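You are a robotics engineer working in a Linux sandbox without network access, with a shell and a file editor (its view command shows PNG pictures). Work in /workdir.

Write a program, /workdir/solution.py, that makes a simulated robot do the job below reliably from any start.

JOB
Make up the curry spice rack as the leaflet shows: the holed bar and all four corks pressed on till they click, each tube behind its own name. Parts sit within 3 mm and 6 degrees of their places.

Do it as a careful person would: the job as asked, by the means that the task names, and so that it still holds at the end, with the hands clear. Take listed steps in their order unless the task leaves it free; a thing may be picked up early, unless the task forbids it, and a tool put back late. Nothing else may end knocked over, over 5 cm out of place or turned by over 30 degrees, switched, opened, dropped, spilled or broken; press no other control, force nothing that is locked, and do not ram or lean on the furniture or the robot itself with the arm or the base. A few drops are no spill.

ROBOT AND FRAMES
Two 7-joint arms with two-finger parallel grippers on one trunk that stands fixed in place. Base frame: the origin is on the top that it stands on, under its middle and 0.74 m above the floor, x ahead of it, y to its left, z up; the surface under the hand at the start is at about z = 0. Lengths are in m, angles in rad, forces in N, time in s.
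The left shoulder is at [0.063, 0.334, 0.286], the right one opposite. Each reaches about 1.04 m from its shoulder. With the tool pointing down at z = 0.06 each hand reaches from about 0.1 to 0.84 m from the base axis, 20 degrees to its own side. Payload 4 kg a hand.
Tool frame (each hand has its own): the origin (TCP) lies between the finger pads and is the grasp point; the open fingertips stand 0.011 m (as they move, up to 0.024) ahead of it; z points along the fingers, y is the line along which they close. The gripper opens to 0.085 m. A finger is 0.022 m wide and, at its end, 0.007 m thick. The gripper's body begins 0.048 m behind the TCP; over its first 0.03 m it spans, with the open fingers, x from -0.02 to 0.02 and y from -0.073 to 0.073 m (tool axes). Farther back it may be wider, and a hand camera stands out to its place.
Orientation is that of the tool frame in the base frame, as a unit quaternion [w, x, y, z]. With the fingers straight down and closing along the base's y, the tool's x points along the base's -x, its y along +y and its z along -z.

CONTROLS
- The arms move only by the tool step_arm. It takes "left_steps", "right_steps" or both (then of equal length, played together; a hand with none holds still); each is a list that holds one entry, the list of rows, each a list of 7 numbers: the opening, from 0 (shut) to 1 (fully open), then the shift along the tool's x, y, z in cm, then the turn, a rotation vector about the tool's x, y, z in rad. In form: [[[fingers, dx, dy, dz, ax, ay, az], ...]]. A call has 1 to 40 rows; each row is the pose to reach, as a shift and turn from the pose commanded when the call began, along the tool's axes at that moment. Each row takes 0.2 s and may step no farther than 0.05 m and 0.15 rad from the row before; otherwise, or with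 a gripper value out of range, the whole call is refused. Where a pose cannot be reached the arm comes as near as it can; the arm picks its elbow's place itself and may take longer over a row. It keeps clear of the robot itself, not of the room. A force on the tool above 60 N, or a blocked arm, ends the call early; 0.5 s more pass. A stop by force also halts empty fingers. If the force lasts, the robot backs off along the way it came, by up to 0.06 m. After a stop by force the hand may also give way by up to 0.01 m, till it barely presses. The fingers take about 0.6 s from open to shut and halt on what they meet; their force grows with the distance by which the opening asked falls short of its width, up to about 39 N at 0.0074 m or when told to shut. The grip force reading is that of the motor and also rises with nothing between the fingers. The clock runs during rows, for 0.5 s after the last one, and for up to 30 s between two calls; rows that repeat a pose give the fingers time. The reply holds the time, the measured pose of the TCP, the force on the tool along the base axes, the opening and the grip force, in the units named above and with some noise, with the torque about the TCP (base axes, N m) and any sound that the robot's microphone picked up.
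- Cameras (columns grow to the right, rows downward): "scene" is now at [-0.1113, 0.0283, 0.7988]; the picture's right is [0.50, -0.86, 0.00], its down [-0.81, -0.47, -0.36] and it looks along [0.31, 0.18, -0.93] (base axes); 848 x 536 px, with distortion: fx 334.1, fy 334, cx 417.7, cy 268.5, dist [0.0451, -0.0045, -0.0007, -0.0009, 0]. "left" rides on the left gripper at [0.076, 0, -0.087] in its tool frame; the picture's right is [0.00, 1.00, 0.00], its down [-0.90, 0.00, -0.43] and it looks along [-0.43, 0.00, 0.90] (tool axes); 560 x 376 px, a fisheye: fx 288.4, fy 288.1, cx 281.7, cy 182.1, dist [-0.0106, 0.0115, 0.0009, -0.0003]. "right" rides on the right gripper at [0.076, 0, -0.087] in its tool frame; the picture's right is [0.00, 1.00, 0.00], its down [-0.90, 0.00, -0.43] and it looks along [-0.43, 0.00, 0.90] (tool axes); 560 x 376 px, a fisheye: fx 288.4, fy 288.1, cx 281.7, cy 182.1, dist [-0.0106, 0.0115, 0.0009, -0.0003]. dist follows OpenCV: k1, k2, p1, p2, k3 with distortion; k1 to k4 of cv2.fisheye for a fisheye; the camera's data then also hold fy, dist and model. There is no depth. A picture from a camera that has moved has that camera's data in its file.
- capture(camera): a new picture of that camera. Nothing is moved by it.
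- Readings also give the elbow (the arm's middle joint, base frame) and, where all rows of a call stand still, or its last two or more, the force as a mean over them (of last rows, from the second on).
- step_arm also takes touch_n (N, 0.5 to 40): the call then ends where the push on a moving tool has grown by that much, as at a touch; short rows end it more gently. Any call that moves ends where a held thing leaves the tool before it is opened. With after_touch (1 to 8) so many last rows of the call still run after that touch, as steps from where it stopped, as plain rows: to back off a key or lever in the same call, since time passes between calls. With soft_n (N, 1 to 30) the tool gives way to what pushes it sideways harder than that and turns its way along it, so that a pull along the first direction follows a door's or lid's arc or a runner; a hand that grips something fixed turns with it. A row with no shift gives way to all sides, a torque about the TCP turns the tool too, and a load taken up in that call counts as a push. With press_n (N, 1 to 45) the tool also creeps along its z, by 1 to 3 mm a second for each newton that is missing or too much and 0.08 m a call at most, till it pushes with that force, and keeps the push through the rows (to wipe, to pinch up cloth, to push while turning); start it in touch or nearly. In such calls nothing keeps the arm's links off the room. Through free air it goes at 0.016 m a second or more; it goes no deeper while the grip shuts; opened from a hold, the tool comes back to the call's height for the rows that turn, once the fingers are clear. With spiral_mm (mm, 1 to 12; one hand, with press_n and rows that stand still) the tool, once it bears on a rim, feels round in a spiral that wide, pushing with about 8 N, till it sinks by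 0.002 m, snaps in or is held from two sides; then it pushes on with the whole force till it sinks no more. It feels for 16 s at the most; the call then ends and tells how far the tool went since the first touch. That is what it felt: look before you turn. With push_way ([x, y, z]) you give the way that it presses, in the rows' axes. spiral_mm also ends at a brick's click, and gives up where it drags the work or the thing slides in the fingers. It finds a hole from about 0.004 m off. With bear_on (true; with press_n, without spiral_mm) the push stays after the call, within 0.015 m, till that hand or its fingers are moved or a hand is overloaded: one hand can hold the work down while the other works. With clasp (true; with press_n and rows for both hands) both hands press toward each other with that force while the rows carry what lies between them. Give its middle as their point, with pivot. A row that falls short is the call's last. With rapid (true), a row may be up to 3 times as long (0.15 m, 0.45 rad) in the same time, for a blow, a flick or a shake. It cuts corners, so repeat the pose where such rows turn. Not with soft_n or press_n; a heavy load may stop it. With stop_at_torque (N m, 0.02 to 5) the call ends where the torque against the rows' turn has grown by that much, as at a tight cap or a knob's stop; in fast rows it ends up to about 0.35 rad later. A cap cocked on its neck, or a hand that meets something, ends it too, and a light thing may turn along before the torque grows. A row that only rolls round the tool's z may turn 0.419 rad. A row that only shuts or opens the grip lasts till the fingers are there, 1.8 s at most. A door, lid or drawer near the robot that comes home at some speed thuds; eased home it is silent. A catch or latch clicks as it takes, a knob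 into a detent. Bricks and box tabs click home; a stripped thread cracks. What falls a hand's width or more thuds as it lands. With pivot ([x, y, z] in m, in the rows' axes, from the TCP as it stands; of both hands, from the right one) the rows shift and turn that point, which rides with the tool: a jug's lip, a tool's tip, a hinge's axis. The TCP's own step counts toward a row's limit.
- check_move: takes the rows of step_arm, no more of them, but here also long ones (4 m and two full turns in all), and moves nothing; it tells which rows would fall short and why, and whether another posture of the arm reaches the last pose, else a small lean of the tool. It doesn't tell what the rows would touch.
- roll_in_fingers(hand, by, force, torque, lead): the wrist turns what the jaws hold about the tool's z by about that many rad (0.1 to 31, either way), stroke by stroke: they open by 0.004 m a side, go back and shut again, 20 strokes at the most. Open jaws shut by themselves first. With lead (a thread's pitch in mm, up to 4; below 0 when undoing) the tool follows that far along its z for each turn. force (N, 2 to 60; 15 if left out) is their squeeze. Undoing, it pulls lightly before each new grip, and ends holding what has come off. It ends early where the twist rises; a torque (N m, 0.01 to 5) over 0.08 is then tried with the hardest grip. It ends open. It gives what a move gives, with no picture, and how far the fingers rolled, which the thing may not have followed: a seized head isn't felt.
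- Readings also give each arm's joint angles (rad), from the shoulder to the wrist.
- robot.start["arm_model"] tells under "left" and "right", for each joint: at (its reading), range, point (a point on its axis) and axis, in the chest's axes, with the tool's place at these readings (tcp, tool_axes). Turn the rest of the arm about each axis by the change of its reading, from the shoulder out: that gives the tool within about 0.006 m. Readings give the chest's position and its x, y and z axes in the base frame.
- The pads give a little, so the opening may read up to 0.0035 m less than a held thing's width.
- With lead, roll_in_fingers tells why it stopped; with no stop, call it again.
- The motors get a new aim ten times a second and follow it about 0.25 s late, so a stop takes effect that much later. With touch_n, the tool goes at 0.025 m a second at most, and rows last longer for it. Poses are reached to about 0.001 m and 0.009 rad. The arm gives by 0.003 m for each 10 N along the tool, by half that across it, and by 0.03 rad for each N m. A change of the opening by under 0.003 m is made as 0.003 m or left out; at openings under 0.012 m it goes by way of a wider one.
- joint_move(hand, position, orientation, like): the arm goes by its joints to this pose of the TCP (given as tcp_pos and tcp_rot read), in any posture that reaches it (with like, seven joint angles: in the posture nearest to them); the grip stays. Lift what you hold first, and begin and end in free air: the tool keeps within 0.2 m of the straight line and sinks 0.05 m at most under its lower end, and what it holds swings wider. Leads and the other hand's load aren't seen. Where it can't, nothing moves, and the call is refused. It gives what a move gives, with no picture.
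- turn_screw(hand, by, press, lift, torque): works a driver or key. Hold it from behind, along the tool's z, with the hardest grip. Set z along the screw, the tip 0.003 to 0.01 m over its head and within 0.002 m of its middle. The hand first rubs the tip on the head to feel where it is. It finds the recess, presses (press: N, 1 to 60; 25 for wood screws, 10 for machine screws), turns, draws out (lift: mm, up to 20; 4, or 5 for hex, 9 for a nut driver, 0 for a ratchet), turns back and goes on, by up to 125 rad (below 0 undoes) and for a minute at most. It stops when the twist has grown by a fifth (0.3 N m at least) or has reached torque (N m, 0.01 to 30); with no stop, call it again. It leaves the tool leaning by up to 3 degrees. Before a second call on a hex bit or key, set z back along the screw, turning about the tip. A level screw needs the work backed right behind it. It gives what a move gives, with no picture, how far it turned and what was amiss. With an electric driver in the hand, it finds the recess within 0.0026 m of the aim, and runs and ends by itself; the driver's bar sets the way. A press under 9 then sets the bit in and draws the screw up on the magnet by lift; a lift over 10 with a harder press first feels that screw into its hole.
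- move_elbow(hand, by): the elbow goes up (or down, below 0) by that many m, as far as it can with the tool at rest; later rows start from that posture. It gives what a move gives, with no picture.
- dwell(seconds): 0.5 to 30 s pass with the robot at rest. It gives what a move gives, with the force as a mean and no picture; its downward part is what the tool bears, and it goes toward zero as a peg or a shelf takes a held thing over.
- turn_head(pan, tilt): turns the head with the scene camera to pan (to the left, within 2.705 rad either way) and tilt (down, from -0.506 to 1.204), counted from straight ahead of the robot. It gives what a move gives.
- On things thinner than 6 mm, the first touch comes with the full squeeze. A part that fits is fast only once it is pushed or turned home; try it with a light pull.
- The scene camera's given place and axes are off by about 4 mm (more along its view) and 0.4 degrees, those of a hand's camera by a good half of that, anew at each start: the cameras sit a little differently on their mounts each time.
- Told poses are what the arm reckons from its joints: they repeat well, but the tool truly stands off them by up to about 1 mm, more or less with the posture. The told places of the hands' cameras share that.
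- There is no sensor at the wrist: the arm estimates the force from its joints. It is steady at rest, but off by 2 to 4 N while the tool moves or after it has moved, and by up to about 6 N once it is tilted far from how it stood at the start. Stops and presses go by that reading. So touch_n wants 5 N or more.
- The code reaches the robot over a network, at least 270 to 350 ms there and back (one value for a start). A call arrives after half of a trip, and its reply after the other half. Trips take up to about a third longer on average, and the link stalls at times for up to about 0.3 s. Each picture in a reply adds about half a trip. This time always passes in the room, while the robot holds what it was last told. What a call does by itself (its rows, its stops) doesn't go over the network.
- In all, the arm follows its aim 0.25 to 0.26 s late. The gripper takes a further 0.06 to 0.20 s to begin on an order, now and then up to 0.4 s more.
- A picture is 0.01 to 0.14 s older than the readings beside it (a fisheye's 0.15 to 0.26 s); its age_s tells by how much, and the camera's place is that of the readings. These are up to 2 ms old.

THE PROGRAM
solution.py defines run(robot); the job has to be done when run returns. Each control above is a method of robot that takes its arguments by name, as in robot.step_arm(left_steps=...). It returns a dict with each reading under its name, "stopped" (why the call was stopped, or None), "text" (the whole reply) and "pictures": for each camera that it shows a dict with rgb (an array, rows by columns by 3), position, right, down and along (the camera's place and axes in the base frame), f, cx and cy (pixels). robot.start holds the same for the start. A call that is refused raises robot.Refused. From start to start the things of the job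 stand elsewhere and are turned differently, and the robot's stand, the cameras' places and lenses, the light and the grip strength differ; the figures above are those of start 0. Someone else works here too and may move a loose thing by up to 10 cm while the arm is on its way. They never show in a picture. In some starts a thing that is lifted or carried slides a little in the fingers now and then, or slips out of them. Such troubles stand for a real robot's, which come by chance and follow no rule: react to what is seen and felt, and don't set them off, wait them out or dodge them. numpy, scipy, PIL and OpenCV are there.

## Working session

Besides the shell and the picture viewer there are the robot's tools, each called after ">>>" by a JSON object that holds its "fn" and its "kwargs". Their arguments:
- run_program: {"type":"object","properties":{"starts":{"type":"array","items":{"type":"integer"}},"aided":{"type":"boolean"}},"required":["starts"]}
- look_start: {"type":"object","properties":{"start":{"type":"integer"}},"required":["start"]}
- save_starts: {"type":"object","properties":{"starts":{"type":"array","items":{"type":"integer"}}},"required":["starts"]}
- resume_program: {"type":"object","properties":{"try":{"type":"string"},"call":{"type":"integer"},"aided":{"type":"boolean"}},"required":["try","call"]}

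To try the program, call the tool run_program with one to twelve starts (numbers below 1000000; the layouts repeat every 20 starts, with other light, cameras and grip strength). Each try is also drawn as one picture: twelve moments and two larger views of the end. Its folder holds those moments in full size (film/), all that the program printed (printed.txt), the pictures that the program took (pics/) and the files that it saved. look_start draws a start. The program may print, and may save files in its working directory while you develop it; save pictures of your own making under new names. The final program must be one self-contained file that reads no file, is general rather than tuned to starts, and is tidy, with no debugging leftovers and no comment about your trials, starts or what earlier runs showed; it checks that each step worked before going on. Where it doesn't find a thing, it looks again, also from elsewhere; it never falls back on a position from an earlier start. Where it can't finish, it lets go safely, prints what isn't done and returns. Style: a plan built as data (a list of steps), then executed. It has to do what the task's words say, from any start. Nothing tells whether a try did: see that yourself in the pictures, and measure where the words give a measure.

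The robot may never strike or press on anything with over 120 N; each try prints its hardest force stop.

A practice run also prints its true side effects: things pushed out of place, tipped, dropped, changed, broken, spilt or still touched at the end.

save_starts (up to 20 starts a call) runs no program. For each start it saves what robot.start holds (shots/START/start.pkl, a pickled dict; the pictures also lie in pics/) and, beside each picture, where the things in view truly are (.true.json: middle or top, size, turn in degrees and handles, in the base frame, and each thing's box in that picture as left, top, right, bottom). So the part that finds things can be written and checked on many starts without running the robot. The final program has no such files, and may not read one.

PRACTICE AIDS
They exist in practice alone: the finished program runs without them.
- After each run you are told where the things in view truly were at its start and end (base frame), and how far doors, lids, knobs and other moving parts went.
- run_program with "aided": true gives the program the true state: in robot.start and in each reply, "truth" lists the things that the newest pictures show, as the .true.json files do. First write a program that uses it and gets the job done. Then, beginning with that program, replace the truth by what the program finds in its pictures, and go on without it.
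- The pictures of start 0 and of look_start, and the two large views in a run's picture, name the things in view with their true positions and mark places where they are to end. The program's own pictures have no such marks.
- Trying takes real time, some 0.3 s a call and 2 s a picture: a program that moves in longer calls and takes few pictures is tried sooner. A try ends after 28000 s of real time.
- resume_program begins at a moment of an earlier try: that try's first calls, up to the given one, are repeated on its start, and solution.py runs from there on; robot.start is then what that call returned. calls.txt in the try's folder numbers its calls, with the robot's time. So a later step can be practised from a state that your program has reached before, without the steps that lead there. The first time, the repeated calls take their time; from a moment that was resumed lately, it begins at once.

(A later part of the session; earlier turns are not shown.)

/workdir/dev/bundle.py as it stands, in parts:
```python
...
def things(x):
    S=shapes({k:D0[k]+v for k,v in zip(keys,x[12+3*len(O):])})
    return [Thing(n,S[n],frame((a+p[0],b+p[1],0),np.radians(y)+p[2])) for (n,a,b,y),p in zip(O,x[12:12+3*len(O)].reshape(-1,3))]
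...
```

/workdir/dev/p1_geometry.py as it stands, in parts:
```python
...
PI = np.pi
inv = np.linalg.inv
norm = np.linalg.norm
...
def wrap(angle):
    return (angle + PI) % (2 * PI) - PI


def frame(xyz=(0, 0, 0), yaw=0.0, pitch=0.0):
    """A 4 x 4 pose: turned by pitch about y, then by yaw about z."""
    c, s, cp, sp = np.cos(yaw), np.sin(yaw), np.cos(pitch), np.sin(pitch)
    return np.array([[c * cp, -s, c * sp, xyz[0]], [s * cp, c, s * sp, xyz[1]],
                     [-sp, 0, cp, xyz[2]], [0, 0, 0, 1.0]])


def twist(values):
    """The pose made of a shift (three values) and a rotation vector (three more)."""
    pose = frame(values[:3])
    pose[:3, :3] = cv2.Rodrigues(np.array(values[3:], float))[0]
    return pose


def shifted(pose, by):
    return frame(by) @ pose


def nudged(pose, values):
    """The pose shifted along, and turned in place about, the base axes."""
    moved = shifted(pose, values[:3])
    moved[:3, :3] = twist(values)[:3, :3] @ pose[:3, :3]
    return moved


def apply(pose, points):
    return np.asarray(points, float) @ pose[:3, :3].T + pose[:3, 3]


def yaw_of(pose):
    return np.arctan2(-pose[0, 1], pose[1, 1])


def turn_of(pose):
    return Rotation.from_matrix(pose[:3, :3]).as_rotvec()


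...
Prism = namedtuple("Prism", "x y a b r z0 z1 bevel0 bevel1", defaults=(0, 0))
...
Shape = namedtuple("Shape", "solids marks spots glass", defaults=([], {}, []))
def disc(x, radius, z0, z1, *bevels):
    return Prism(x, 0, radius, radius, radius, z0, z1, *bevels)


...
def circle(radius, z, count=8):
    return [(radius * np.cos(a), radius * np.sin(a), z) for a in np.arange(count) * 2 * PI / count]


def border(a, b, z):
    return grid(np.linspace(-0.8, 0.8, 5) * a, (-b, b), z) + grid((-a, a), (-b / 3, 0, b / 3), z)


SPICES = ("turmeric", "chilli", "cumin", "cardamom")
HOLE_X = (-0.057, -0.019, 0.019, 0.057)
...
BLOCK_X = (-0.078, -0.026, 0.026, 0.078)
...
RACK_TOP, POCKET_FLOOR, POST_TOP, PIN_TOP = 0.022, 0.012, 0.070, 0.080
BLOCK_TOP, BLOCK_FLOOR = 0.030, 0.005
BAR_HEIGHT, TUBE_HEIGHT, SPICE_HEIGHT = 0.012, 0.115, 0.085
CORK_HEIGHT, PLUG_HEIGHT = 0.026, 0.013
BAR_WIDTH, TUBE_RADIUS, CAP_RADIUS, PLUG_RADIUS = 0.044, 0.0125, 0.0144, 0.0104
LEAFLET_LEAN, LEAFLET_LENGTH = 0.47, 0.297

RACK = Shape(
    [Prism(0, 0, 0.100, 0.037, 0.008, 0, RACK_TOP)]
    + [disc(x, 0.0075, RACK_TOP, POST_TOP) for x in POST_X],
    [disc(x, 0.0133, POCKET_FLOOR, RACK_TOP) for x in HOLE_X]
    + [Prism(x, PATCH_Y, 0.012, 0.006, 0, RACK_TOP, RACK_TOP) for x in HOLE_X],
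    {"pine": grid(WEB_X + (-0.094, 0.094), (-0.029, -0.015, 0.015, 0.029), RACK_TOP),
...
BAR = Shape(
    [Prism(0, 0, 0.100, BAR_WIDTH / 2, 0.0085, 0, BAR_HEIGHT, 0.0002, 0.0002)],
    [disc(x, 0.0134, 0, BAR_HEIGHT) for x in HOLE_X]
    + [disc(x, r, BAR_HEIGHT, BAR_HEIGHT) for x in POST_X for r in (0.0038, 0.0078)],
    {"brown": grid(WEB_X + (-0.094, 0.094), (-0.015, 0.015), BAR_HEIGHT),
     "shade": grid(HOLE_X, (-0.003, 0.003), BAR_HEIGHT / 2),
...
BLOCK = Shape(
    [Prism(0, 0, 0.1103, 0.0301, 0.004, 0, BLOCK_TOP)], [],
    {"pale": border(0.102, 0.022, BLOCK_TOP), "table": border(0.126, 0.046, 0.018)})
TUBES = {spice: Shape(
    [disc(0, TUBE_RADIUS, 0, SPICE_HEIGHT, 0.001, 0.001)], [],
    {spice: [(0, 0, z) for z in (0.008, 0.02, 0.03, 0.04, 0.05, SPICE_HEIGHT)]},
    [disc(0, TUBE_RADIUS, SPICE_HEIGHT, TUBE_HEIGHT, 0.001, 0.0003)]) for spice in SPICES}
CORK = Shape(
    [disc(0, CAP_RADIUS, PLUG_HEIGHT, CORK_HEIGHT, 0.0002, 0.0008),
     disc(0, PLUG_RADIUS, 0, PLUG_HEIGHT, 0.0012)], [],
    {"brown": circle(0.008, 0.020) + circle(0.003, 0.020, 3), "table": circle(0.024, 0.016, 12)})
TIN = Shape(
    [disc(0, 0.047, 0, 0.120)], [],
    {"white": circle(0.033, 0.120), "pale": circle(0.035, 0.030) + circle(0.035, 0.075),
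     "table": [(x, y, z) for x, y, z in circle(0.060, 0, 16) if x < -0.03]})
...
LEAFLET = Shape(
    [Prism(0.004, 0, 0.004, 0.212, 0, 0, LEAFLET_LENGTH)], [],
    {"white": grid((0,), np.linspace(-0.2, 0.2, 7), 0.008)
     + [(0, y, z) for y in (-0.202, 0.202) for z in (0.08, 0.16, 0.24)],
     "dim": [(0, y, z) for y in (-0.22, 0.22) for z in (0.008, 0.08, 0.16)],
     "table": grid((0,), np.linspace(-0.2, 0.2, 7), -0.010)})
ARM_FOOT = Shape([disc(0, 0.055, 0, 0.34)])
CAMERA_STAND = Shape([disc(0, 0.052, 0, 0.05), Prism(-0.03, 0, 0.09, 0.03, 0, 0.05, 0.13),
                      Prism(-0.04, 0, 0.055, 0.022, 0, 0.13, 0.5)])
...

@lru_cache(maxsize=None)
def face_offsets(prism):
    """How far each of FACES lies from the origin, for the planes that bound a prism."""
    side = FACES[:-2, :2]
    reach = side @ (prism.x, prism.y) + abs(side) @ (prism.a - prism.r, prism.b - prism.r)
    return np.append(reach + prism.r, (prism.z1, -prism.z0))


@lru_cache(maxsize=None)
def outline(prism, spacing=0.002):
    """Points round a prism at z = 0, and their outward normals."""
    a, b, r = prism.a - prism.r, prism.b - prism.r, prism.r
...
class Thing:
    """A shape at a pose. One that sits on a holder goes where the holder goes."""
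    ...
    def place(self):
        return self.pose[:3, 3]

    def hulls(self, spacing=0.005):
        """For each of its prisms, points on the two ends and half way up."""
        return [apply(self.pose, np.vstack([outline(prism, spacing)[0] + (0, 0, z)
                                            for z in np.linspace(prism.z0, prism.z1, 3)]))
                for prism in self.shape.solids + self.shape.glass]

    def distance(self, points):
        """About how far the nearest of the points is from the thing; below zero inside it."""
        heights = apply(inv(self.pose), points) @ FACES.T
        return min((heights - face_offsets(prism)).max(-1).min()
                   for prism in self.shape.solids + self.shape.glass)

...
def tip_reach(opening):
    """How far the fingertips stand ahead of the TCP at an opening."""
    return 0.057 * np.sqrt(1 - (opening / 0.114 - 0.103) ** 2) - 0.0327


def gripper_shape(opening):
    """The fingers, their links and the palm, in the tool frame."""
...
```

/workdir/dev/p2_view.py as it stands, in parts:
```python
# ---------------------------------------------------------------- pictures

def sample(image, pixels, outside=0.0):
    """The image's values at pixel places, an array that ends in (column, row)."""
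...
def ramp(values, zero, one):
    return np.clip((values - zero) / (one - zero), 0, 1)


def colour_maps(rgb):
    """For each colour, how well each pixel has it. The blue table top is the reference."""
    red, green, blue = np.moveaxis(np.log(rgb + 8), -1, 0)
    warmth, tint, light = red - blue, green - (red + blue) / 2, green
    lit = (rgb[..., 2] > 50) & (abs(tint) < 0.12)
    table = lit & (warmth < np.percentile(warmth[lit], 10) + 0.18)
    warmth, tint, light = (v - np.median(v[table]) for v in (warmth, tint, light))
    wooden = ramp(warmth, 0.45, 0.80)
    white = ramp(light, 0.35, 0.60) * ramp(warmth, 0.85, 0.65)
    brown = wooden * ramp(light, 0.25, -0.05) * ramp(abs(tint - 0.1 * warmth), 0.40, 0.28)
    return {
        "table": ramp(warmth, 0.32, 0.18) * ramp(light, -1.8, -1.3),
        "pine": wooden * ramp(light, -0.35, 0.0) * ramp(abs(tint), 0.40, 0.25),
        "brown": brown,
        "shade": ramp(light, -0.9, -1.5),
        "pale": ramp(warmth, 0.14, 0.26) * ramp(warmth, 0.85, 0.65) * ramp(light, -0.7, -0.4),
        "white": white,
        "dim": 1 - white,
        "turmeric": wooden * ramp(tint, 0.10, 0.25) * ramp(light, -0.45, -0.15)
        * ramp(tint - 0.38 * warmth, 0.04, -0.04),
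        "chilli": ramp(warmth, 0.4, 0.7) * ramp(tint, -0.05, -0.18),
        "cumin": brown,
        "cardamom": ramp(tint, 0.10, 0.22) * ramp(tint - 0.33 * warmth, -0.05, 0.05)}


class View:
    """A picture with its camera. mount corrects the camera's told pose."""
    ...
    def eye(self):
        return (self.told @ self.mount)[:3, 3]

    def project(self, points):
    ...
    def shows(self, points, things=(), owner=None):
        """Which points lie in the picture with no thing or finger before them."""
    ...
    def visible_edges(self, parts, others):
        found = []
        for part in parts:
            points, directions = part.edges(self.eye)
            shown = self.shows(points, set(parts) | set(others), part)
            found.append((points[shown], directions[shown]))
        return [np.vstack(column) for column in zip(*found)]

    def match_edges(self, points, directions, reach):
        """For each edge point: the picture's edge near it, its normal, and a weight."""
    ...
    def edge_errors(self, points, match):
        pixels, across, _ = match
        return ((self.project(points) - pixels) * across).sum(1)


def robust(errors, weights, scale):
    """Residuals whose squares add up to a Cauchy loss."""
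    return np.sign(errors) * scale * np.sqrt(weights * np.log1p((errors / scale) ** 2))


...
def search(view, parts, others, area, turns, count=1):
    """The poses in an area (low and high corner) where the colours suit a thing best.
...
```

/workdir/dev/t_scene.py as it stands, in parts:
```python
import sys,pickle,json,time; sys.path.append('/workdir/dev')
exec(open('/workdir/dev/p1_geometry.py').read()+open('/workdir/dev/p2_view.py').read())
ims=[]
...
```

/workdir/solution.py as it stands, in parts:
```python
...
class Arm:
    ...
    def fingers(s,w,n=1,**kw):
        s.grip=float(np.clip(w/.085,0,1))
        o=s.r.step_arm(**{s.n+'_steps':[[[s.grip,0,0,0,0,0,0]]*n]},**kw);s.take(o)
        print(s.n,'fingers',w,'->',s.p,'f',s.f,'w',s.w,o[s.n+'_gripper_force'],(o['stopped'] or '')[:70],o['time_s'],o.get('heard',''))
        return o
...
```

```bash
cd /workdir && python3 - <<'E'
s=open('dev/p1_geometry.py').read()
s=s.replace("0.012, 0.115, 0.085","0.012, 0.115, 0.089").replace("0.47, 0.297","0.52, 0.305").replace("SPICE_HEIGHT, 0.001, 0.001)]","SPICE_HEIGHT, 0.001, 0.0006)]")
a=s.index('CAMERA_STAND =');b=s.index('FACES =')
s=s[:a]+'''CAMERA_STAND = Shape([disc(0, 0.053, 0, 0.05)] + [
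    Prism(x, 0, a, b, 0, z0, z1) for x, a, b, z0, z1 in [
        (-0.012, 0.088, 0.027, 0.04, 0.10), (-0.030, 0.040, 0.020, 0.10, 0.20),
        (-0.067, 0.045, 0.020, 0.20, 0.35), (-0.125, 0.060, 0.020, 0.35, 0.60)]])

'''+s[b:]
s=s.replace('''    {"pale": border(0.102, 0.022, BLOCK_TOP), "table": border(0.126, 0.046, 0.018)})''','''    {"pale": border(0.102, 0.022, BLOCK_TOP), "table": border(0.126, 0.046, 0.018)})''')
s=s.replace("0.001, 0.0003)]) for spice in SPICES}","0, 0.0003)]) for spice in SPICES + (\"spice\",)}")
s+='''@lru_cache(maxsize=None)
def hand_points(opening):
    """Points all over the gripper, the hand camera and the wrist, in the tool frame."""
    prisms = gripper_shape(opening).solids + [
        Prism(0.078, 0, 0.027, 0.022, 0, -0.135, -0.070), disc(0, 0.047, -0.36, -0.085),
        Prism(0.050, 0, 0.030, 0.047, 0.01, -0.19, -0.145)]
    return np.vstack([outline(prism, 0.012)[0] + (0, 0, z) for prism in prisms
                      for z in np.linspace(prism.z0, prism.z1, int((prism.z1 - prism.z0) / 0.02) + 2)])


'''
open('dev/p1_geometry.py','w').write(s)
s=open('dev/p2_view.py').read()
s=s.replace('''        "cumin": brown,''','''        "spice": np.maximum(wooden, ramp(tint, 0.10, 0.22)),
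        "cumin": brown,''')
open('dev/p2_view.py','w').write(s)
E
cat >> dev/p2_view.py <<'E'
def fit_mount(views, parts, others):
    """How a hand camera truly sits, from its pictures of one thing; and the worst match."""
    root = parts[0]
    start, state = root.local, np.zeros(9)
    spread = np.array([0.003] * 3 + [0.005] * 3 + [0.02, 0.02, 0.1])

    def put(values):
        values = values * spread
        root.local = nudged(start, (values[6], values[7], 0, 0, 0, values[8]))
        for view in views:
            view.mount = twist(values[:6])

    def matched(view, reach):
        points, directions = view.visible_edges(parts, others)
        return view, apply(inv(root.pose), points), view.match_edges(points, directions, reach)

    def errors():
        return [(view.edge_errors(apply(root.pose, own), match), match[2])
                for view, own, match in matches]

    def residuals(values):
        put(values)
        return np.concatenate([robust(e, weights, scale) for e, weights in errors()] + [values])

    matches = []
    for view, root.local in views.items():
        matches.append(matched(view, 3))
    for scale in (3.0, 1.0, 0.5, 0.5):
        state = least_squares(residuals, state, method="lm", ftol=1e-5).x
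        put(state)
        matches = [matched(view, 2) for view in views]
    return twist((state * spread)[:6]), min(np.mean(abs(e) < 0.9) for e, _ in errors())


E
cat > dev/p3_hand.py <<'E'
# ---------------------------------------------------------------- the arms

class Setback(Exception):
    """A step didn't go as planned, and has to be begun again after a new look."""


MAX_OPENING = 0.085
UPPER_ARM, FOREARM, WRIST = 0.4208, 0.3143, 0.3095
ROW_SHIFT, ROW_TURN, ROWS = 0.035, 0.13, 40
# The turn of the hand, from its camera facing the shoulder, with the most room both ways.
EASY_ROLL = 0.4
PARKED_AZIMUTH, PARKED_RADIUS, PARKED_HEIGHT = 1.3, 0.36, 0.36


def tool_pose(position, yaw, lean=0.0):
    """The tool pointing down, its fingers leaning by lean towards the heading yaw."""
    return frame(position, yaw, PI - lean)


def lean_of(tool):
    return np.arctan2(-tool[2, 0], -tool[2, 2])


def between(start, end, step=ROW_SHIFT):
    """Poses on the straight way, a row apart; the start is left out."""
    move = np.append(end[:3, 3] - start[:3, 3], turn_of(end @ inv(start)))
    count = int(max(norm(move[:3]) / step, norm(move[3:]) / ROW_TURN)) + 1
    return [nudged(start, move * k / count) for k in range(1, count + 1)]


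class Hand:
    """One arm: its readings, the pose it was last told (aim), and its moves."""

    def __init__(self, robot, name):
        self.robot, self.name = robot, name
        self.side = 1 if name == "left" else -1
        joints = robot.start["arm_model"][name]["point"]
        self.shoulder = np.add((*joints[0][:2], joints[1][2]), robot.start["chest position"])
        self.gripper = Thing("gripper", None, None)
        self.mount, self.opening, self.clicks = np.eye(4), MAX_OPENING, 0
        self.parking = self.from_polar(
            (self.side * PARKED_AZIMUTH, PARKED_RADIUS, PARKED_HEIGHT, 0, 0))
        self.read(robot.start)
        self.aim = self.pose

    def read(self, reply):
        w, x, y, z = reply[self.name + "_tcp_rot"]
        self.pose = frame(reply[self.name + "_tcp_pos"])
        self.pose[:3, :3] = Rotation.from_quat([x, y, z, w]).as_matrix()
        self.width = reply[self.name + "_gripper_width"]
        self.force = np.array(reply[self.name + "_ft_force"])
        self.gripper.shape, self.gripper.local = gripper_shape(self.width), self.pose

    def look(self):
        picture = self.robot.capture(camera=self.name)["pictures"][self.name]
        return View(picture, self.mount, Thing("gripper", self.gripper.shape, self.pose))

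    def polar(self, tool):
        """Azimuth and radius of the wrist about the shoulder; height, roll and lean of the tool."""
        x, y, _ = apply(tool, (0, 0, -WRIST)) - self.shoulder
        azimuth = np.arctan2(y, x)
        roll = wrap(yaw_of(tool) - azimuth - PI + self.side * EASY_ROLL)
        return np.array([azimuth, np.hypot(x, y), tool[2, 3], roll, lean_of(tool)])

    def from_polar(self, values):
        """The inverse of polar, with the radius kept within the arm's reach."""
        azimuth, radius, height, roll, lean = values
        tool = tool_pose((0, 0, height), roll + azimuth + PI - self.side * EASY_ROLL, lean)
        wrist = apply(tool, (0, 0, -WRIST)) - self.shoulder
        limits = np.sqrt(np.maximum(np.array([0.256, 0.718]) ** 2 - wrist[2] ** 2, 0.17 ** 2))
        radius = np.clip(radius, *limits)
        tool[:2, 3] = radius * np.array([np.cos(azimuth), np.sin(azimuth)]) - wrist[:2]
        return tool

    def strain(self, tool):
        """How awkward a pose is for the arm: 0 if easy, infinite if out of reach."""
        azimuth, radius, _, roll, lean = self.polar(tool)
        wrist = apply(tool, (0, 0, -WRIST)) - self.shoulder
        span = norm(wrist)
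        if not 0.257 < span < 0.717 or radius < 0.17 or abs(roll) > 2.75 or abs(lean) > 1.0:
            return np.inf
        slope = np.arctan2(wrist[2], radius) - np.arccos(
            (FOREARM ** 2 + span ** 2 - UPPER_ARM ** 2) / (2 * FOREARM * span))
        bend = np.arccos(np.clip(frame(yaw=azimuth, pitch=-slope)[:3, 0] @ tool[:3, 2], -1, 1))
        if bend > 1.9 or self.side * azimuth < -1.65:
            return np.inf
        return (ramp(span, 0.30, 0.257) + ramp(span, 0.55, 0.717) + 0.1 * abs(roll)
                + 2 * ramp(abs(roll), 2.0, 2.75) + ramp(-self.side * azimuth, 1.3, 1.65))

    def rows(self, poses):
        steps = [inv(self.aim) @ pose for pose in poses]
        rows = [[self.opening / MAX_OPENING, *(100 * s[:3, 3]), *turn_of(s)] for s in steps]
        return {self.name + "_steps": [np.array(rows).tolist()]}

    def can_follow(self, poses):
        try:
            return "fall short" not in self.robot.check_move(**self.rows(poses))["text"]
        except self.robot.Refused:
            return False

    def play(self, poses, **options):
        """Goes through the poses, one to a row. Gives why it was stopped, or None."""
        for first in range(0, len(poses), ROWS):
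            batch = poses[first:first + ROWS]
            reply = self.robot.step_arm(**self.rows(batch), **options)
            self.read(reply)
            self.clicks += any(word in str(reply.get("heard")) for word in ("snap", "click"))
            self.aim = batch[-1].copy()
            if norm(self.pose[:3, 3] - self.aim[:3, 3]) > 0.0009:
                self.aim[:3, 3] = self.pose[:3, 3]
            if norm(turn_of(inv(self.aim) @ self.pose)) > 0.008:
                self.aim[:3, :3] = self.pose[:3, :3]
            if reply["stopped"]:
                return reply["stopped"]
            if "press_n" not in options and not self.is_at(batch[-1], 0.025):
                return "the arm fell short"
        return None

    def is_at(self, pose, within):
        return (norm(self.pose[:3, 3] - pose[:3, 3]) < within
                and norm(turn_of(inv(pose) @ self.pose)) < 0.08)

    def follow(self, waypoints, step=ROW_SHIFT):
        """Goes through free air by straight stretches."""
        poses = [self.aim]
        for waypoint in waypoints:
            poses += between(poses[-1], waypoint, step)
        stopped = self.play(poses[1:])
        if stopped:
            raise Setback(f"the {self.name} hand didn't get through: {stopped}")

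    def rise(self, by, step=0.015):
        self.follow([shifted(self.aim, (0, 0, by))], step)

    def feel(self, target, step=0.004, force=7.0):
        """Goes towards the target till it touches something. Tells whether it did."""
        return self.play(between(self.aim, target, step), touch_n=force) is not None

    def push(self, force, rows=4, **options):
        """Pushes straight down with a force, from where the tool touches."""
        down = (-self.aim[2, :3]).tolist()
        self.play([self.aim] * rows, press_n=force, push_way=down, **options)

    def set_fingers(self, opening):
        self.opening = opening
        self.play([self.aim])

    def unwind(self):
        """Goes up and to the parking place by its joints, to have them all in mid range."""
        azimuth, radius, height, roll, lean = self.polar(self.pose)
        self.play(between(self.aim, self.from_polar((azimuth, radius, max(height, 0.38), roll, lean))))
        x, y, z, w = Rotation.from_matrix(self.parking[:3, :3]).as_quat().tolist()
        self.read(self.robot.joint_move(
            hand=self.name, position=self.parking[:3, 3].tolist(), orientation=[w, x, y, z],
            like=[-PARKED_AZIMUTH, 0.1, 0.0, 1.6, 0.0, 1.45, EASY_ROLL]))
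        self.aim = self.pose


E
cat > dev/p4_world.py <<'E'
# ---------------------------------------------------------------- what is where

WORK_AREA = np.array([(-0.12, -0.62), (0.72, 0.68)])
ON_TABLE = (0.01, 0.01, 0, 0, 0, 0.1)
ROUND_ON_TABLE = (0.01, 0.01, 0, 0, 0, 0)
ANY_TURN = np.arange(-36, 36) * PI / 36
HALF_TURN = np.arange(-18, 18) * PI / 36
# How a kind of thing is sought: its shape and tilt, the yaws to try, how it may be off,
# and the least product of colour score and edge match that is taken for it.
Kind = namedtuple("Kind", "shape pitch turns freedom least")
KINDS = {
    "leaflet": Kind(LEAFLET, LEAFLET_LEAN, np.arange(-15, 16) * 0.04, ON_TABLE, 0.30),
    "rack": Kind(RACK, 0, ANY_TURN, ON_TABLE, 0.35),
    "block": Kind(BLOCK, 0, HALF_TURN, ON_TABLE, 0.40),
    "bar": Kind(BAR, 0, HALF_TURN, ON_TABLE, 0.50),
    "cork": Kind(CORK, 0, [0.0], ROUND_ON_TABLE, 0.52),
    "tin": Kind(TIN, 0, [0.0], ROUND_ON_TABLE, 0.33)}


class Table:
    """The things on the table, as far as they have been seen."""

    def __init__(self, hands):
        self.fixed = [Thing("stand", CAMERA_STAND, frame())] + [
            Thing("arm", ARM_FOOT, frame((*hand.shoulder[:2], 0))) for hand in hands]
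        self.things = []

    def named(self, name):
        return [thing for thing in self.things if thing.name == name]

    def loose(self, name):
        return [thing for thing in self.named(name) if thing.holder is None]

    def family(self, thing):
        """The thing and all that sits on it."""
        return [thing] + [part for other in self.things if other.holder is thing
                          for part in self.family(other)]

    def others(self, parts):
        return [thing for thing in self.fixed + self.things if thing not in parts]

    def forget(self, thing):
        parts = self.family(thing)
        self.things = [other for other in self.things if other not in parts]

    def clearance(self, points, ignored=()):
        """How near the points come to any thing, up to 0.05 m."""
        gap = 0.05
        for thing in self.others(ignored):
            near = norm(points - thing.place, axis=1) < size_of(thing.shape) + gap
            if near.any():
                gap = min(gap, thing.distance(points[near]))
        return gap

    def refine(self, view, thing, reaches=(6, 4, 3, 2)):
        """Measures a thing that is about where it was. Tells whether its edges were met."""
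        parts, before = self.family(thing), thing.local
        match = fit(view, parts, self.others(parts), KINDS[thing.name].freedom, reaches=reaches)
        log('refine', thing, match, before)  # DEV
        if match < 0.55:
            thing.local = before
        return match >= 0.55

    def seek(self, view, thing, within=None):
        """Seeks a thing near its last place, or all over. Tells whether it was found."""
        kind, parts, before = KINDS[thing.name], self.family(thing), thing.local
        others = self.others(parts)
        area = WORK_AREA if within is None else thing.place[:2] + [[-within], [within]]
        reaches = (3, 2, 2) if view.gripper is None else (8, 5, 3, 2)
        best, best_pose = kind.least, before
        for score, thing.local in search(view, parts, others, area, kind.turns, 5):
            if score > best:
                match = fit(view, parts, others, kind.freedom, reaches=reaches)
                if score * match > best:
                    best, best_pose = score * match, thing.local
        thing.local = best_pose
        log('seek', thing, best, before)  # DEV
        return best_pose is not before

    def measure(self, view, thing):
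        return self.refine(view, thing) or self.seek(view, thing, 0.04)

    def is_gone(self, view, thing):
        """Whether the bare table shows where the thing should be."""
        points = np.vstack([apply(thing.pose, spots) for colour, spots in thing.shape.spots.items()
                            if colour not in ("table", "shade", "dim")])
        points = points[view.shows(points, self.others(self.family(thing)))]
        return len(points) > 5 and sample(view.colours["table"], view.project(points)).mean() > 0.4

    def discover(self, view, name):
        """Seeks one more thing of a kind. Tells whether there was one."""
        kind = KINDS[name]
        thing = Thing(name, kind.shape, frame(yaw=-PI / 2 * (name == "block"), pitch=kind.pitch))
        self.things.append(thing)
        if name == "block":
            self.things += [Thing("tube", TUBES["spice"], frame((x, 0, BLOCK_FLOOR)), thing)
                            for x in BLOCK_X]
        found = self.seek(view, thing) and (name != "block" or self.name_tubes(view))
        if not found:
            self.forget(thing)
        return found

    def name_tubes(self, view):
        """Tells the tubes in the block apart by the colours of their spices."""
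        tubes = self.named("tube")
        body = [(x, y, z) for z in (0.032, 0.04, 0.048, 0.056, SPICE_HEIGHT)
                for x, y, _ in circle(TUBE_RADIUS * (0.5 if z == SPICE_HEIGHT else 1), z)]
        suits = np.zeros((len(tubes), len(SPICES)))
        for row, tube in zip(suits, tubes):
            points = apply(tube.pose, body)
            points = points[view.shows(points, self.others([]), tube)]
            if len(points):
                row[:] = [sample(view.colours[s], view.project(points)).mean() for s in SPICES]
        ranked = sorted((-suits[range(len(tubes)), order].sum(), order)
                        for order in itertools.permutations(range(len(SPICES))))
        log('tubes', suits.round(2).tolist())  # DEV
        if ranked[1][0] - ranked[0][0] < 0.15:
            return False
        for tube, k in zip(tubes, ranked[0][1]):
            tube.name, tube.shape = SPICES[k], TUBES[SPICES[k]]
        return True


E
cat >> dev/p1_geometry.py <<'E'
def size_of(shape):
    """How far the shape reaches from its origin."""
    return max(((abs(p.x) + p.a) ** 2 + p.b ** 2 + p.z1 ** 2) ** 0.5
               for p in shape.solids + shape.glass)


E
cat > dev/p5_job.py <<'E'
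# ---------------------------------------------------------------- the job

# How a part is taken and put: its width and the opening to come with; the height on it
# that the pads take, and how far the fingertips reach past that; the yaws of the hand on
# it; the yaws that it may have on its seat, each with a cost; how far over its seat it
# first meets what takes it; and how far it is lifted straight.
Handling = namedtuple("Handling", "width opening height depth spins seatings entry lift")
ACROSS_ROW = [turn + skew for turn in (0, PI) for skew in (0, -0.4, 0.4)]
BAR_HANDLING = Handling(BAR_WIDTH, 0.058, 0.006, 0.0045, (0, PI), {0: 0, PI: 0},
                        PIN_TOP - POST_TOP, 0.04)
TUBE_HANDLING = Handling(2 * TUBE_RADIUS, 0.040, 0.092, 0.004, ACROSS_ROW, {0: 0, PI: 8},
                         POST_TOP + BAR_HEIGHT - POCKET_FLOOR, 0.085)
CORK_HANDLING = Handling(2 * CAP_RADIUS, 0.041, 0.020, 0.0065, np.arange(24) * PI / 12,
                         {turn: abs(np.sin(turn)) for turn in ACROSS_ROW}, PLUG_HEIGHT, 0.04)
HANDLING = {"bar": BAR_HANDLING, "cork": CORK_HANDLING, **dict.fromkeys(SPICES, TUBE_HANDLING)}

LEANS = (0, -0.17, 0.17, -0.34, 0.34, -0.52, 0.52)
TRAVEL_HEIGHT = 0.20
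HEAD_POSES = ((0.0, 1.15), (0.45, 1.0), (-0.45, 1.0))
# Roll of the hand, its height, and how far short of the rack it stands.
CALIBRATION_VIEWS = ((-1.9, 0.24, 0.0), (-0.8, 0.13, -0.02), (0.3, 0.19, 0.05),
                     (1.2, 0.13, 0.0), (2.2, 0.20, -0.04))
SWEEP_PLACES = ((0.15, 0.0), (0.12, 0.14), (0.30, 0.08), (0.42, 0.15), (0.36, 0.34),
                (0.25, 0.50))
TRIES = 5


class Job:
    def __init__(self, robot):
        self.robot = robot
        self.hands = {name: Hand(robot, name) for name in ("left", "right")}
        self.table = Table(self.hands.values())
        self.head, self.scene_shift = None, np.zeros(3)
        self.held = None
        self.fitted = {}

    @property
    def rack(self):
        return self.table.named("rack")[0]

    # ---- getting about

    def gap(self, tool, opening, ignored=()):
        """How near the hand at a pose, and what it holds, come to any thing."""
        points = hand_points(opening)
        if self.held:
            points = np.vstack([points, *Thing("", self.held.shape, self.held.local).hulls(0.01)])
        return self.table.clearance(apply(tool, points), [self.held, *ignored])

    def arc(self, hand, start, end, height):
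        """Waypoints up from the start, round the shoulder at a height, and down to the end."""
        first, last = hand.polar(start), hand.polar(end)
        first[2], last[2] = max(first[2], height), max(last[2], height)
        change = abs(last - first)
        count = int(max(change[0] / 0.25, change[3] / 0.5, change[4] / 0.25)) + 1
        return [hand.from_polar(values) for values in np.linspace(first, last, count + 1)] + [end]

    def travel(self, hand, target):
        """Takes a hand to a pose, over all that stands in the way."""
        for other in self.hands.values():
            if other is not hand and target is not hand.parking:
                self.park(other)
        opening = round(max(hand.width, hand.opening), 3)
        for height in TRAVEL_HEIGHT + np.arange(8) * 0.03:
            way = self.arc(hand, hand.aim, target, height)
            poses = [p for a, b in zip(way[:-2], way[1:-1]) for p in between(a, b, 0.02)]
            if all(self.gap(pose, opening) > 0.022 for pose in poses):
                break
        hand.follow(way)

    def park(self, hand):
        if not hand.is_at(hand.parking, 0.03):
            try:
                self.travel(hand, hand.parking)
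            except Setback:
                hand.unwind()

    def viewpoint(self, hand, place, roll, height, short=0.0):
        """A clear pose within reach from which a hand sees a place."""
        x, y = np.subtract(place[:2], hand.shoulder[:2])
        for z in height + np.arange(9) * 0.03:
            tool = hand.from_polar((np.arctan2(y, x), np.hypot(x, y), z, roll, 0))
            values = hand.polar(tool @ frame((short, 0, 0)))
            values[1] = np.clip(values[1], 0.25, 0.62)
            tool = hand.from_polar(values)
            if self.gap(tool, MAX_OPENING) > 0.03:
                break
        return tool

    # ---- looking

    def scene_view(self, head):
        for hand in self.hands.values():
            self.park(hand)
        if head != self.head:
            self.robot.turn_head(pan=head[0], tilt=head[1])
            self.head = head
        view = View(self.robot.capture(camera="scene")["pictures"]["scene"])
        view.told = shifted(view.told, self.scene_shift)
        return view

    def take_stock(self, view):
        """Brings the table up to date with a picture. Gives the kinds still missing."""
        table = self.table
        for thing in [t for t in table.things if t.holder is None and t.name in KINDS]:
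            if table.is_gone(view, thing) and not table.seek(view, thing, 0.13):
                if thing.name not in ("rack", "block"):
                    table.forget(thing)
        missing = []
        for name, count in (("leaflet", 1), ("rack", 1), ("block", 1), ("bar", 1), ("cork", 4)):
            while len(table.named(name)) < count:
                if not table.discover(view, name):
                    missing.append(name)
                    break
        return missing

    def views(self):
        """Ever more pictures of the table: from the head, then from the hands."""
        for head in HEAD_POSES:
            yield self.scene_view(head)
        for (x, y), hand in itertools.product(SWEEP_PLACES, self.hands.values()):
            hand.opening = MAX_OPENING
            self.travel(hand, self.viewpoint(hand, (x, hand.side * y), hand.side * 1.2, 0.22))
            yield hand.look()

    def survey(self, needed):
        for view in self.views():
            missing = self.take_stock(view)
            if not set(missing) & set(needed):
                return view
        raise Setback("can't find the " + " and the ".join(missing))

    def check_surroundings(self, view, place):
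        """Makes sure that the things round a place are still where they were."""
        for thing in self.table.things:
            if (thing.holder is None and thing.name in ("rack", "block", "bar", "cork")
                    and norm(thing.place[:2] - place[:2]) < 0.25
                    and self.table.is_gone(view, thing)):
                self.take_stock(view)
                raise Setback(f"the {thing.name} is no longer where it was")

    # ---- choosing a grasp

    def cost(self, hand, tool, handling, ignored):
        """How unfit a pose is for taking or putting a part; infinite if impossible."""
        raised = shifted(tool, (0, 0, handling.lift))
        strain = max(hand.strain(tool), hand.strain(raised))
        if np.isinf(strain):
            return strain
        gap = min(self.table.clearance(apply(pose, hand_points(handling.opening)), ignored)
                  for pose in (tool, raised))
        if gap < 0.002:
            return np.inf
        return strain + 4 * abs(lean_of(tool)) + 8 * ramp(gap, 0.02, 0.002) ** 2

    def best_seating(self, hand, part, hold, seat):
        """The cost and the turn of the best way to put a part, held so, on a seat."""
        handling = HANDLING[part.name]
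        return min((extra + self.cost(hand, seat.pose @ frame(yaw=turn) @ inv(hold), handling,
                                      [part, seat.holder]), turn)
                   for turn, extra in handling.seatings.items())

    def grasps(self, part, seat):
        """The ways for one hand to take a part to a seat: (cost, hand, part, tool, put)."""
        handling, seatings = HANDLING[part.name], {}
        tips = frame((0, 0, tip_reach(handling.width)))
        for hand, lean, spin in itertools.product(self.hands.values(), LEANS, handling.spins):
            pads = part.pose @ tool_pose((0, 0, handling.height), spin, lean)
            end = pads @ frame((0, 0, handling.depth))
            sunk = 0.0015 + 0.011 * abs(end[2, 0]) - end[2, 3]
            tool = shifted(end, (0, 0, max(sunk, 0))) @ inv(tips)
            cost = self.cost(hand, tool, handling, [part])
            if np.isinf(cost):
                continue
            own_turn = spin if part.name == "cork" else 0
            hold = inv(tool) @ part.pose @ frame(yaw=own_turn)
            key = hand, lean, spin - own_turn
            if key not in seatings:
                seatings[key] = self.best_seating(hand, part, hold, seat)
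            put = seat.pose @ frame(yaw=seatings[key][1]) @ inv(hold)
            cost += seatings[key][0] + 0.15 * abs(hand.polar(put)[3] - hand.polar(tool)[3])
            if np.isfinite(cost):
                yield Grasp(cost, hand, part, tool, hold, put)

    def choose(self, parts, seat):
        """The best of the grasps that the arm finds it can carry through."""
        grasps = sorted((g for part in parts for g in self.grasps(part, seat)), key=lambda g: g.cost)
        for grasp in grasps[:12]:
            hand = grasp.hand
            height = TRAVEL_HEIGHT + 0.06 * (grasp.part.name in SPICES)
            ok = hand.can_follow(self.arc(hand, hand.aim, grasp.tool, height)
                               + self.arc(hand, grasp.tool, grasp.put, height))
            log('grasp', hand.name, round(grasp.cost, 2), hand.polar(grasp.tool).round(2), hand.polar(grasp.put).round(2), ok)  # DEV
            if ok:
                return grasp
        return None

    # ---- taking and putting

    def take(self, grasp):
        hand, part, handling = grasp.hand, grasp.part, HANDLING[grasp.part.name]
        on_part, planned = inv(part.pose) @ grasp.tool, part.place
        hand.opening = handling.opening
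        self.travel(hand, self.arc(hand, grasp.tool, grasp.tool, TRAVEL_HEIGHT)[0])
        for height in (0.04, 0.033):
            view = hand.look()
            self.check_surroundings(view, planned)
            if not self.table.measure(view, part.holder or part):
                raise Setback(f"the {part.name} doesn't show as it should")
            if norm(part.place - planned) > 0.02:
                raise Setback(f"the {part.name} is no longer where it was")
            hand.follow([shifted(part.pose @ on_part, (0, 0, height))], 0.025)
        tool = part.pose @ on_part
        if hand.feel(tool, force=8.0) and not hand.is_at(tool, 0.003):
            raise Setback(f"the fingers met something on the way to the {part.name}")
        hand.set_fingers(0.0)
        if abs(hand.width - handling.width) > 0.004:
            hand.set_fingers(handling.opening)
            raise Setback(f"the fingers didn't close on the {part.name}")
        x, _, z = apply(inv(hand.pose), part.place)
        part.local, part.holder, self.held = grasp.hold.copy(), hand.gripper, part
        part.local[:3, 3] = x, 0, z
        hand.rise(handling.lift, 0.01)

    def measure_held(self, view):
        """Measures how the held part sits in the fingers."""
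        part = self.held
        pads = apply(part.local, (0, 0, HANDLING[part.name].height))
        before = part.local  # DEV
        match = fit(view, [part], self.table.others([part]),
                    (0.002, 0.0005, 0.0005, 0.003, 0.01, 0.005), pads)
        log('held', part, match, before)  # DEV

    def line_up(self, hand, seat, turn, height):
        """Brings the held part straight over its seat, by the hand's own pictures."""
        for _ in range(4):
            view = hand.look()
            self.measure_held(view)
            if not self.table.measure(view, self.rack):
                raise Setback("the rack doesn't show as it should")
            goal = shifted(seat.pose @ frame(yaw=turn), (0, 0, height))
            off = goal[:3, 3] - self.held.place
            askew = norm(turn_of(goal @ inv(self.held.pose)))
            log('off', (off * 1000).round(1), round(askew, 4))  # DEV
            correction = goal @ inv(self.held.pose)
            hand.follow([correction @ hand.aim], 0.01)
            if norm(off[:2]) < 0.001 and abs(off[2]) < 0.003 and askew < 0.015:
                return

    def put(self, hand, seat):
        part, handling = self.held, HANDLING[self.held.name]
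        cost, turn = self.best_seating(hand, part, part.local, seat)
        hover = handling.entry + 0.006

        def over_seat(height):
            return shifted(seat.pose @ frame(yaw=turn) @ inv(part.local), (0, 0, height))

        self.travel(hand, self.arc(hand, over_seat(0), over_seat(0), over_seat(0.16 - seat.place[2])[2, 3])[0])
        view = hand.look()
        self.measure_held(view)
        self.table.measure(view, self.rack)
        hand.follow([over_seat(hover)], 0.02)
        for _ in range(3):
            self.line_up(hand, seat, turn, hover)
            hand.feel(shifted(hand.aim, (0, 0, seat.place[2] - part.place[2] - 0.004)), 0.003)
            short = part.place[2] - seat.place[2]
            log('short', round(short * 1000, 1), hand.force)  # DEV
            if short < 0.005:
                break
            hand.rise(hover - short)
        else:
            raise Setback("didn't go in")
        hand.set_fingers(handling.opening)
        part.local, part.holder, self.held = seat.local, seat.holder, None
        hand.rise(0.04)

    # ---- the steps of the plan

    def get_ready(self):
        for hand in self.hands.values():
            hand.unwind()
        view = self.survey(["rack"])
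        for _ in range(4):
            self.table.discover(view, "tin")

    def calibrate(self, name):
        hand, rack, views = self.hands[name], self.rack, {}
        seen = rack.place
        for roll, height, short in CALIBRATION_VIEWS:
            self.travel(hand, self.viewpoint(hand, rack.place, roll, height, short))
            view = hand.look()
            if self.table.seek(view, rack, 0.03):
                views[view] = rack.local
        parts = self.table.family(rack)
        hand.mount, match = fit_mount(views, parts, self.table.others(parts))
        log('mount', (hand.mount[:3, 3] * 1000).round(2), (turn_of(hand.mount) * 1000).round(1), len(views))  # DEV
        log('calib', rack, match, rack.local)  # DEV
        if not self.scene_shift.any():
            self.scene_shift = rack.place - seen
            for thing in self.table.things:
                if thing.holder is None and thing is not rack:
                    thing.local = shifted(thing.local, self.scene_shift)

    def seat_for(self, name, spice):
        if name == "bar":
            return Thing("seat", None, frame((0, 0, POST_TOP)), self.rack)
        if name == "tube":
            return Thing("seat", None, frame((HOLE_X[SPICES.index(spice)], 0, POCKET_FLOOR)), self.rack)
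        return Thing("seat", None, frame((0, 0, TUBE_HEIGHT - PLUG_HEIGHT)), self.fitted["tube", spice])

    def fit(self, name, spice=None):
        wanted = spice if name == "tube" else name
        self.survey([wanted, "cork", "block"])
        seat = self.seat_for(name, spice)
        parts = [p for p in self.table.named(wanted) if p not in self.fitted.values()]
        grasp = self.choose(parts, seat)
        if grasp is None:
            raise Setback("no grasp")
        self.take(grasp)
        self.put(grasp.hand, seat)
        self.fitted[name, spice] = grasp.part

    def press(self, name, spice=None):
        part = self.fitted[name, spice]
        top = BAR_HEIGHT if name == "bar" else CORK_HEIGHT
        options = [(hand, part.pose @ tool_pose((0, 0, top), spin, lean) @ frame((0, 0, -tip_reach(0))))
                   for hand in self.hands.values() for spin in ACROSS_ROW for lean in LEANS]
        hand, tool = min(options, key=lambda o: o[0].strain(o[1]) + 10 * abs(lean_of(o[1]))
                         + 0.3 * norm(o[0].polar(o[1]) - o[0].polar(o[0].pose)))
        hand.opening = 0.0
        above = shifted(tool, (0, 0, 0.012))
        if hand.is_at(above, 0.06):
            hand.set_fingers(0.0)
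            hand.follow([above])
        else:
            self.travel(hand, above)
        clicks = hand.clicks
        hand.feel(shifted(tool, (0, 0, -0.004)), 0.003)
        for force in (15, 20, 25, 30, 35, 40, 45):
            if hand.clicks == clicks:
                hand.push(force)
                log('press', force, hand.force, ((hand.pose - tool)[:3, 3] * 1000).round(1), hand.clicks - clicks)  # DEV
        hand.rise(0.05)


Grasp = namedtuple("Grasp", "cost hand part tool hold put")

PLAN = (
    [(Job.get_ready,), (Job.calibrate, "left"), (Job.calibrate, "right"),
     (Job.fit, "bar"), (Job.press, "bar")]
    + [(Job.fit, "tube", spice) for spice in SPICES]
    + [(action, "cork", spice) for spice in SPICES for action in (Job.fit, Job.press)])


def run(robot):
    robot = Spy(robot)  # DEV
    job = Job(robot)
    for action, *details in PLAN:
        log('STEP', action.__name__, *details)  # DEV
        for _ in range(3):
            try:
                action(job, *details)
                break
            except Setback as setback:
                log('SETBACK', setback)
                if job.held:
                    for h in job.hands.values(): h.look()
                    return
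        else:
            return
E
cat > dev/p9_dev.py <<'E'


import pickle, time
TRUTH = []
CALLS = [0, 0.0]
def log(*a):
    if len(a) == 4 and isinstance(a[1], Thing):
        t, before = a[1], a[3]
        d = inv(before) @ t.local
        text = f'{a[0]} {t.name} q={a[2]:.2f} at {t.place.round(4)} d={((t.local - before)[:3, 3] * 1000).round(1)} r={np.degrees(turn_of(d)).round(1)}'
        h = {'rack': .04, 'bar': .006, 'cork': .013, 'block': .015, 'tin': .06}.get(t.name, .0575)
        c = apply(t.pose, (0, 0, h))
        m = [x for x in TRUTH if t.name in x['name'] and ('tin' in x['name']) == (t.name == 'tin')]
        if m and t.name != 'leaflet':
            b = min(m, key=lambda x: norm(c - x['centre']))
            text += f" ERR {((c - b['centre']) * 1000).round(1)} yaw {np.degrees(wrap(2 * (yaw_of(t.pose) - np.radians(b['yaw']))) / 2):.1f} tilt {b['tilt']}/{np.degrees(np.arccos(min(1, t.pose[2, 2]))):.1f}"
        a = [text]
    print(f'[{CALLS[0]} {CALLS[1]:.0f}s]', *a)
class Spy:
    def __init__(s, r):
        s.r = r; s.start = r.start; s.Refused = r.Refused; s.last = r.start
        np.set_printoptions(suppress=True, linewidth=200)
    def __getattr__(s, n):
        def f(**kw):
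            CALLS[0] += 1
            try: o = getattr(s.r, n)(**kw)
            except s.Refused as e:
                log('REFUSED', n, e); raise
            if 'time_s' in o: CALLS[1] = o['time_s']; s.last = o
            if n == 'capture':
                TRUTH[:] = o.get('truth', [])
                pickle.dump(({k: v for k, v in s.last.items() if k != 'pictures'}, o), open(f'cap{CALLS[0]:03d}.pkl', 'wb'))
            if n == 'check_move' and 'short' in o['text']: log('CHECK', o['text'][:250])
            st = o.get('stopped')
            if st and 'as much as was asked' not in st: log('STOPPED', st)
            if o.get('heard'): log('HEARD', o['heard'])
            if 'spiral_mm' in kw: log('SPIRAL', [l for l in o['text'].split('\n') if not l.startswith(('left', 'right', 'chest', 'head', 'time'))])
            return o
        return f
E
cat > dev/build.sh <<'E'
#!/bin/bash
cd /workdir
if [ "$1" = final ]; then cat dev/p[1-8]_*.py | grep -v '# DEV$' > solution.py; else cat dev/p[1-9]_*.py > solution.py; fi
python3 -c "import solution"
E
chmod +x dev/build.sh; dev/build.sh; df -h /workdir | tail -1
```

```text
/dev/vda        252G  1.5G   80G   2% /
```

>>> {"fn": "run_program", "kwargs": {"starts": [2], "aided": true}}

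```text
start 2: the program ran to its end; ended at 120 s after 45 calls; force stops 0; side effects: spice bar is still touched; picture: runs/006_start2/film.png
truly, at the start (base frame, m): spice rack middle [0.307, 0.115, 0.04], turned -90.0 degrees; turmeric tube middle [0.381, -0.208, 0.063], turned -57.0 degrees; chilli tube middle [0.325, -0.121, 0.063], turned -57.0 degrees; cumin tube middle [0.409, -0.252, 0.063], turned -57.0 degrees; cardamom tube middle [0.353, -0.165, 0.063], turned -57.0 degrees; holed bar middle [0.37, 0.369, 0.006], turned 11.0 degrees; cork stopper middle [0.18, 0.066, 0.013], turned 61.0 degrees; cork stopper middle [0.343, 0.265, 0.013], turned -104.0 degrees; cork stopper middle [0.213, 0.229, 0.013], turned -169.0 degrees; cork stopper middle [0.428, 0.186, 0.013], turned -40.0 degrees; chilli storage tin middle [0.654, 0.48, 0.06], turned -94.0 degrees; leaflet middle [0.622, 0.121, 0.133], turned -87.0 degrees; cumin storage tin middle [0.651, -0.28, 0.06], turned -96.0 degrees; filling block middle [0.367, -0.187, 0.015], turned -57.0 degrees; turmeric storage tin middle [0.663, 0.6, 0.06], turned -85.0 degrees; cardamom storage tin middle [0.652, -0.4, 0.06], turned -96.0 degrees
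truly, at the end (base frame, m): spice rack middle [0.307, 0.115, 0.04], turned -90.0 degrees; turmeric tube middle [0.381, -0.208, 0.063], turned -57.0 degrees; chilli tube middle [0.325, -0.121, 0.063], turned -57.0 degrees; cumin tube middle [0.409, -0.252, 0.063], turned -57.0 degrees; cardamom tube middle [0.353, -0.165, 0.063], turned -57.0 degrees; holed bar middle [0.308, 0.115, 0.092], turned -90.0 degrees; cork stopper middle [0.18, 0.066, 0.013], turned 61.0 degrees; cork stopper middle [0.343, 0.265, 0.013], turned -104.0 degrees; cork stopper middle [0.213, 0.229, 0.013], turned -169.0 degrees; cork stopper middle [0.428, 0.186, 0.013], turned -40.0 degrees; leaflet middle [0.622, 0.121, 0.133], turned -87.0 degrees; filling block middle [0.367, -0.187, 0.015], turned -57.0 degrees
 0.    ] d=[1.1 2.2 0. ] r=[0.  0.  0.1] ERR [2.4 0.1 0. ] yaw 0.3 tilt 0/0.0
[14 45s] seek rack q=0.45 at [0.3083 0.1157 0.    ] d=[-1.1  0.6  0. ] r=[ 0.   0.  -0.1] ERR [1.3 0.7 0. ] yaw 0.1 tilt 0/0.0
[16 50s] seek rack q=0.71 at [0.3062 0.1162 0.    ] d=[-2.1  0.5  0. ] r=[ 0.  0. -0.] ERR [-0.8  1.2  0. ] yaw 0.1 tilt 0/0.0
[16 50s] mount [-0.72  2.19 -2.92] [2.7 7.5 6.4] 5
[16 50s] calib rack q=0.94 at [0.3074 0.1148 0.    ] d=[0. 0. 0.] r=[0. 0. 0.] ERR [ 0.4 -0.2  0. ] yaw -0.1 tilt 0/0.0
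[16 50s] STEP calibrate right
[19 66s] seek rack q=0.71 at [0.312  0.1169 0.    ] d=[4.5 2.1 0. ] r=[ 0.  0. -0.] ERR [5.  1.9 0. ] yaw -0.2 tilt 0/0.0
[21 70s] seek rack q=0.61 at [0.3075 0.1189 0.    ] d=[-4.5  2.   0. ] r=[0.  0.  0.1] ERR [0.5 3.9 0. ] yaw -0.0 tilt 0/0.0
[23 74s] seek rack q=0.78 at [0.3037 0.1165 0.    ] d=[-3.8 -2.4  0. ] r=[ 0.   0.  -0.2] ERR [-3.3  1.5  0. ] yaw -0.2 tilt 0/0.0
[25 78s] seek rack q=0.58 at [0.3042 0.1133 0.    ] d=[ 0.5 -3.2  0. ] r=[0.  0.  0.2] ERR [-2.8 -1.7  0. ] yaw -0.0 tilt 0/0.0
[27 82s] seek rack q=0.73 at [0.3067 0.1109 0.    ] d=[ 2.5 -2.3  0. ] r=[ 0.   0.  -0.1] ERR [-0.3 -4.1  0. ] yaw -0.2 tilt 0/0.0
[27 82s] mount [2.14 0.69 3.46] [-4.7  5.3 -4. ] 5
[27 82s] calib rack q=0.83 at [0.3078 0.1149 0.    ] d=[0. 0. 0.] r=[0. 0. 0.] ERR [ 0.8 -0.1  0. ] yaw 0.1 tilt 0/0.0
[27 82s] STEP fit bar
[31 93s] grasp left 0.23 [0.14 0.31 0.02 0.45 0.  ] [-0.72  0.33  0.09 -0.45  0.  ] True
[33 99s] refine bar q=0.99 at [0.3701 0.3695 0.    ] d=[-1.4 -4.9  0. ] r=[ 0.   0.  -0.2] ERR [0.1 0.5 0. ] yaw 0.0 tilt 0/0.0
[35 102s] refine bar q=0.95 at [0.3698 0.3693 0.    ] d=[-0.3 -0.1  0. ] r=[0.  0.  0.1] ERR [-0.2  0.3  0. ] yaw 0.1 tilt 0/0.0
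[41 115s] held bar q=0.85 at [0.3085 0.1151 0.1598] d=[-0.2 -0.9  0. ] r=[ 0.  -0.2  0.1] ERR [ 0.5  0.1 -0.2] yaw -0.6 tilt 1/0.6
[41 115s] refine rack q=0.00 at [0.3078 0.1149 0.    ] d=[0. 0. 0.] r=[0. 0. 0.] ERR [ 0.8 -0.1  0. ] yaw 0.1 tilt 0/0.0
[41 115s] seek rack q=0.35 at [0.3078 0.1149 0.    ] d=[0. 0. 0.] r=[0. 0. 0.] ERR [ 0.8 -0.1  0. ] yaw 0.1 tilt 0/0.0
[43 117s] held bar q=0.85 at [0.3084 0.1153 0.0852] d=[0.1 0.2 0.4] r=[-0.   0.1  0. ] ERR [ 0.4 -0.7  0.2] yaw -0.0 tilt 0/0.1
[43 117s] refine rack q=0.00 at [0.3078 0.1149 0.    ] d=[0. 0. 0.] r=[0. 0. 0.] ERR [ 0.8 -0.1  0. ] yaw 0.1 tilt 0/0.0
[43 117s] seek rack q=0.35 at [0.3078 0.1149 0.    ] d=[0. 0. 0.] r=[0. 0. 0.] ERR [ 0.8 -0.1  0. ] yaw 0.1 tilt 0/0.0
[43 117s] SETBACK the rack doesn't show as it should
```

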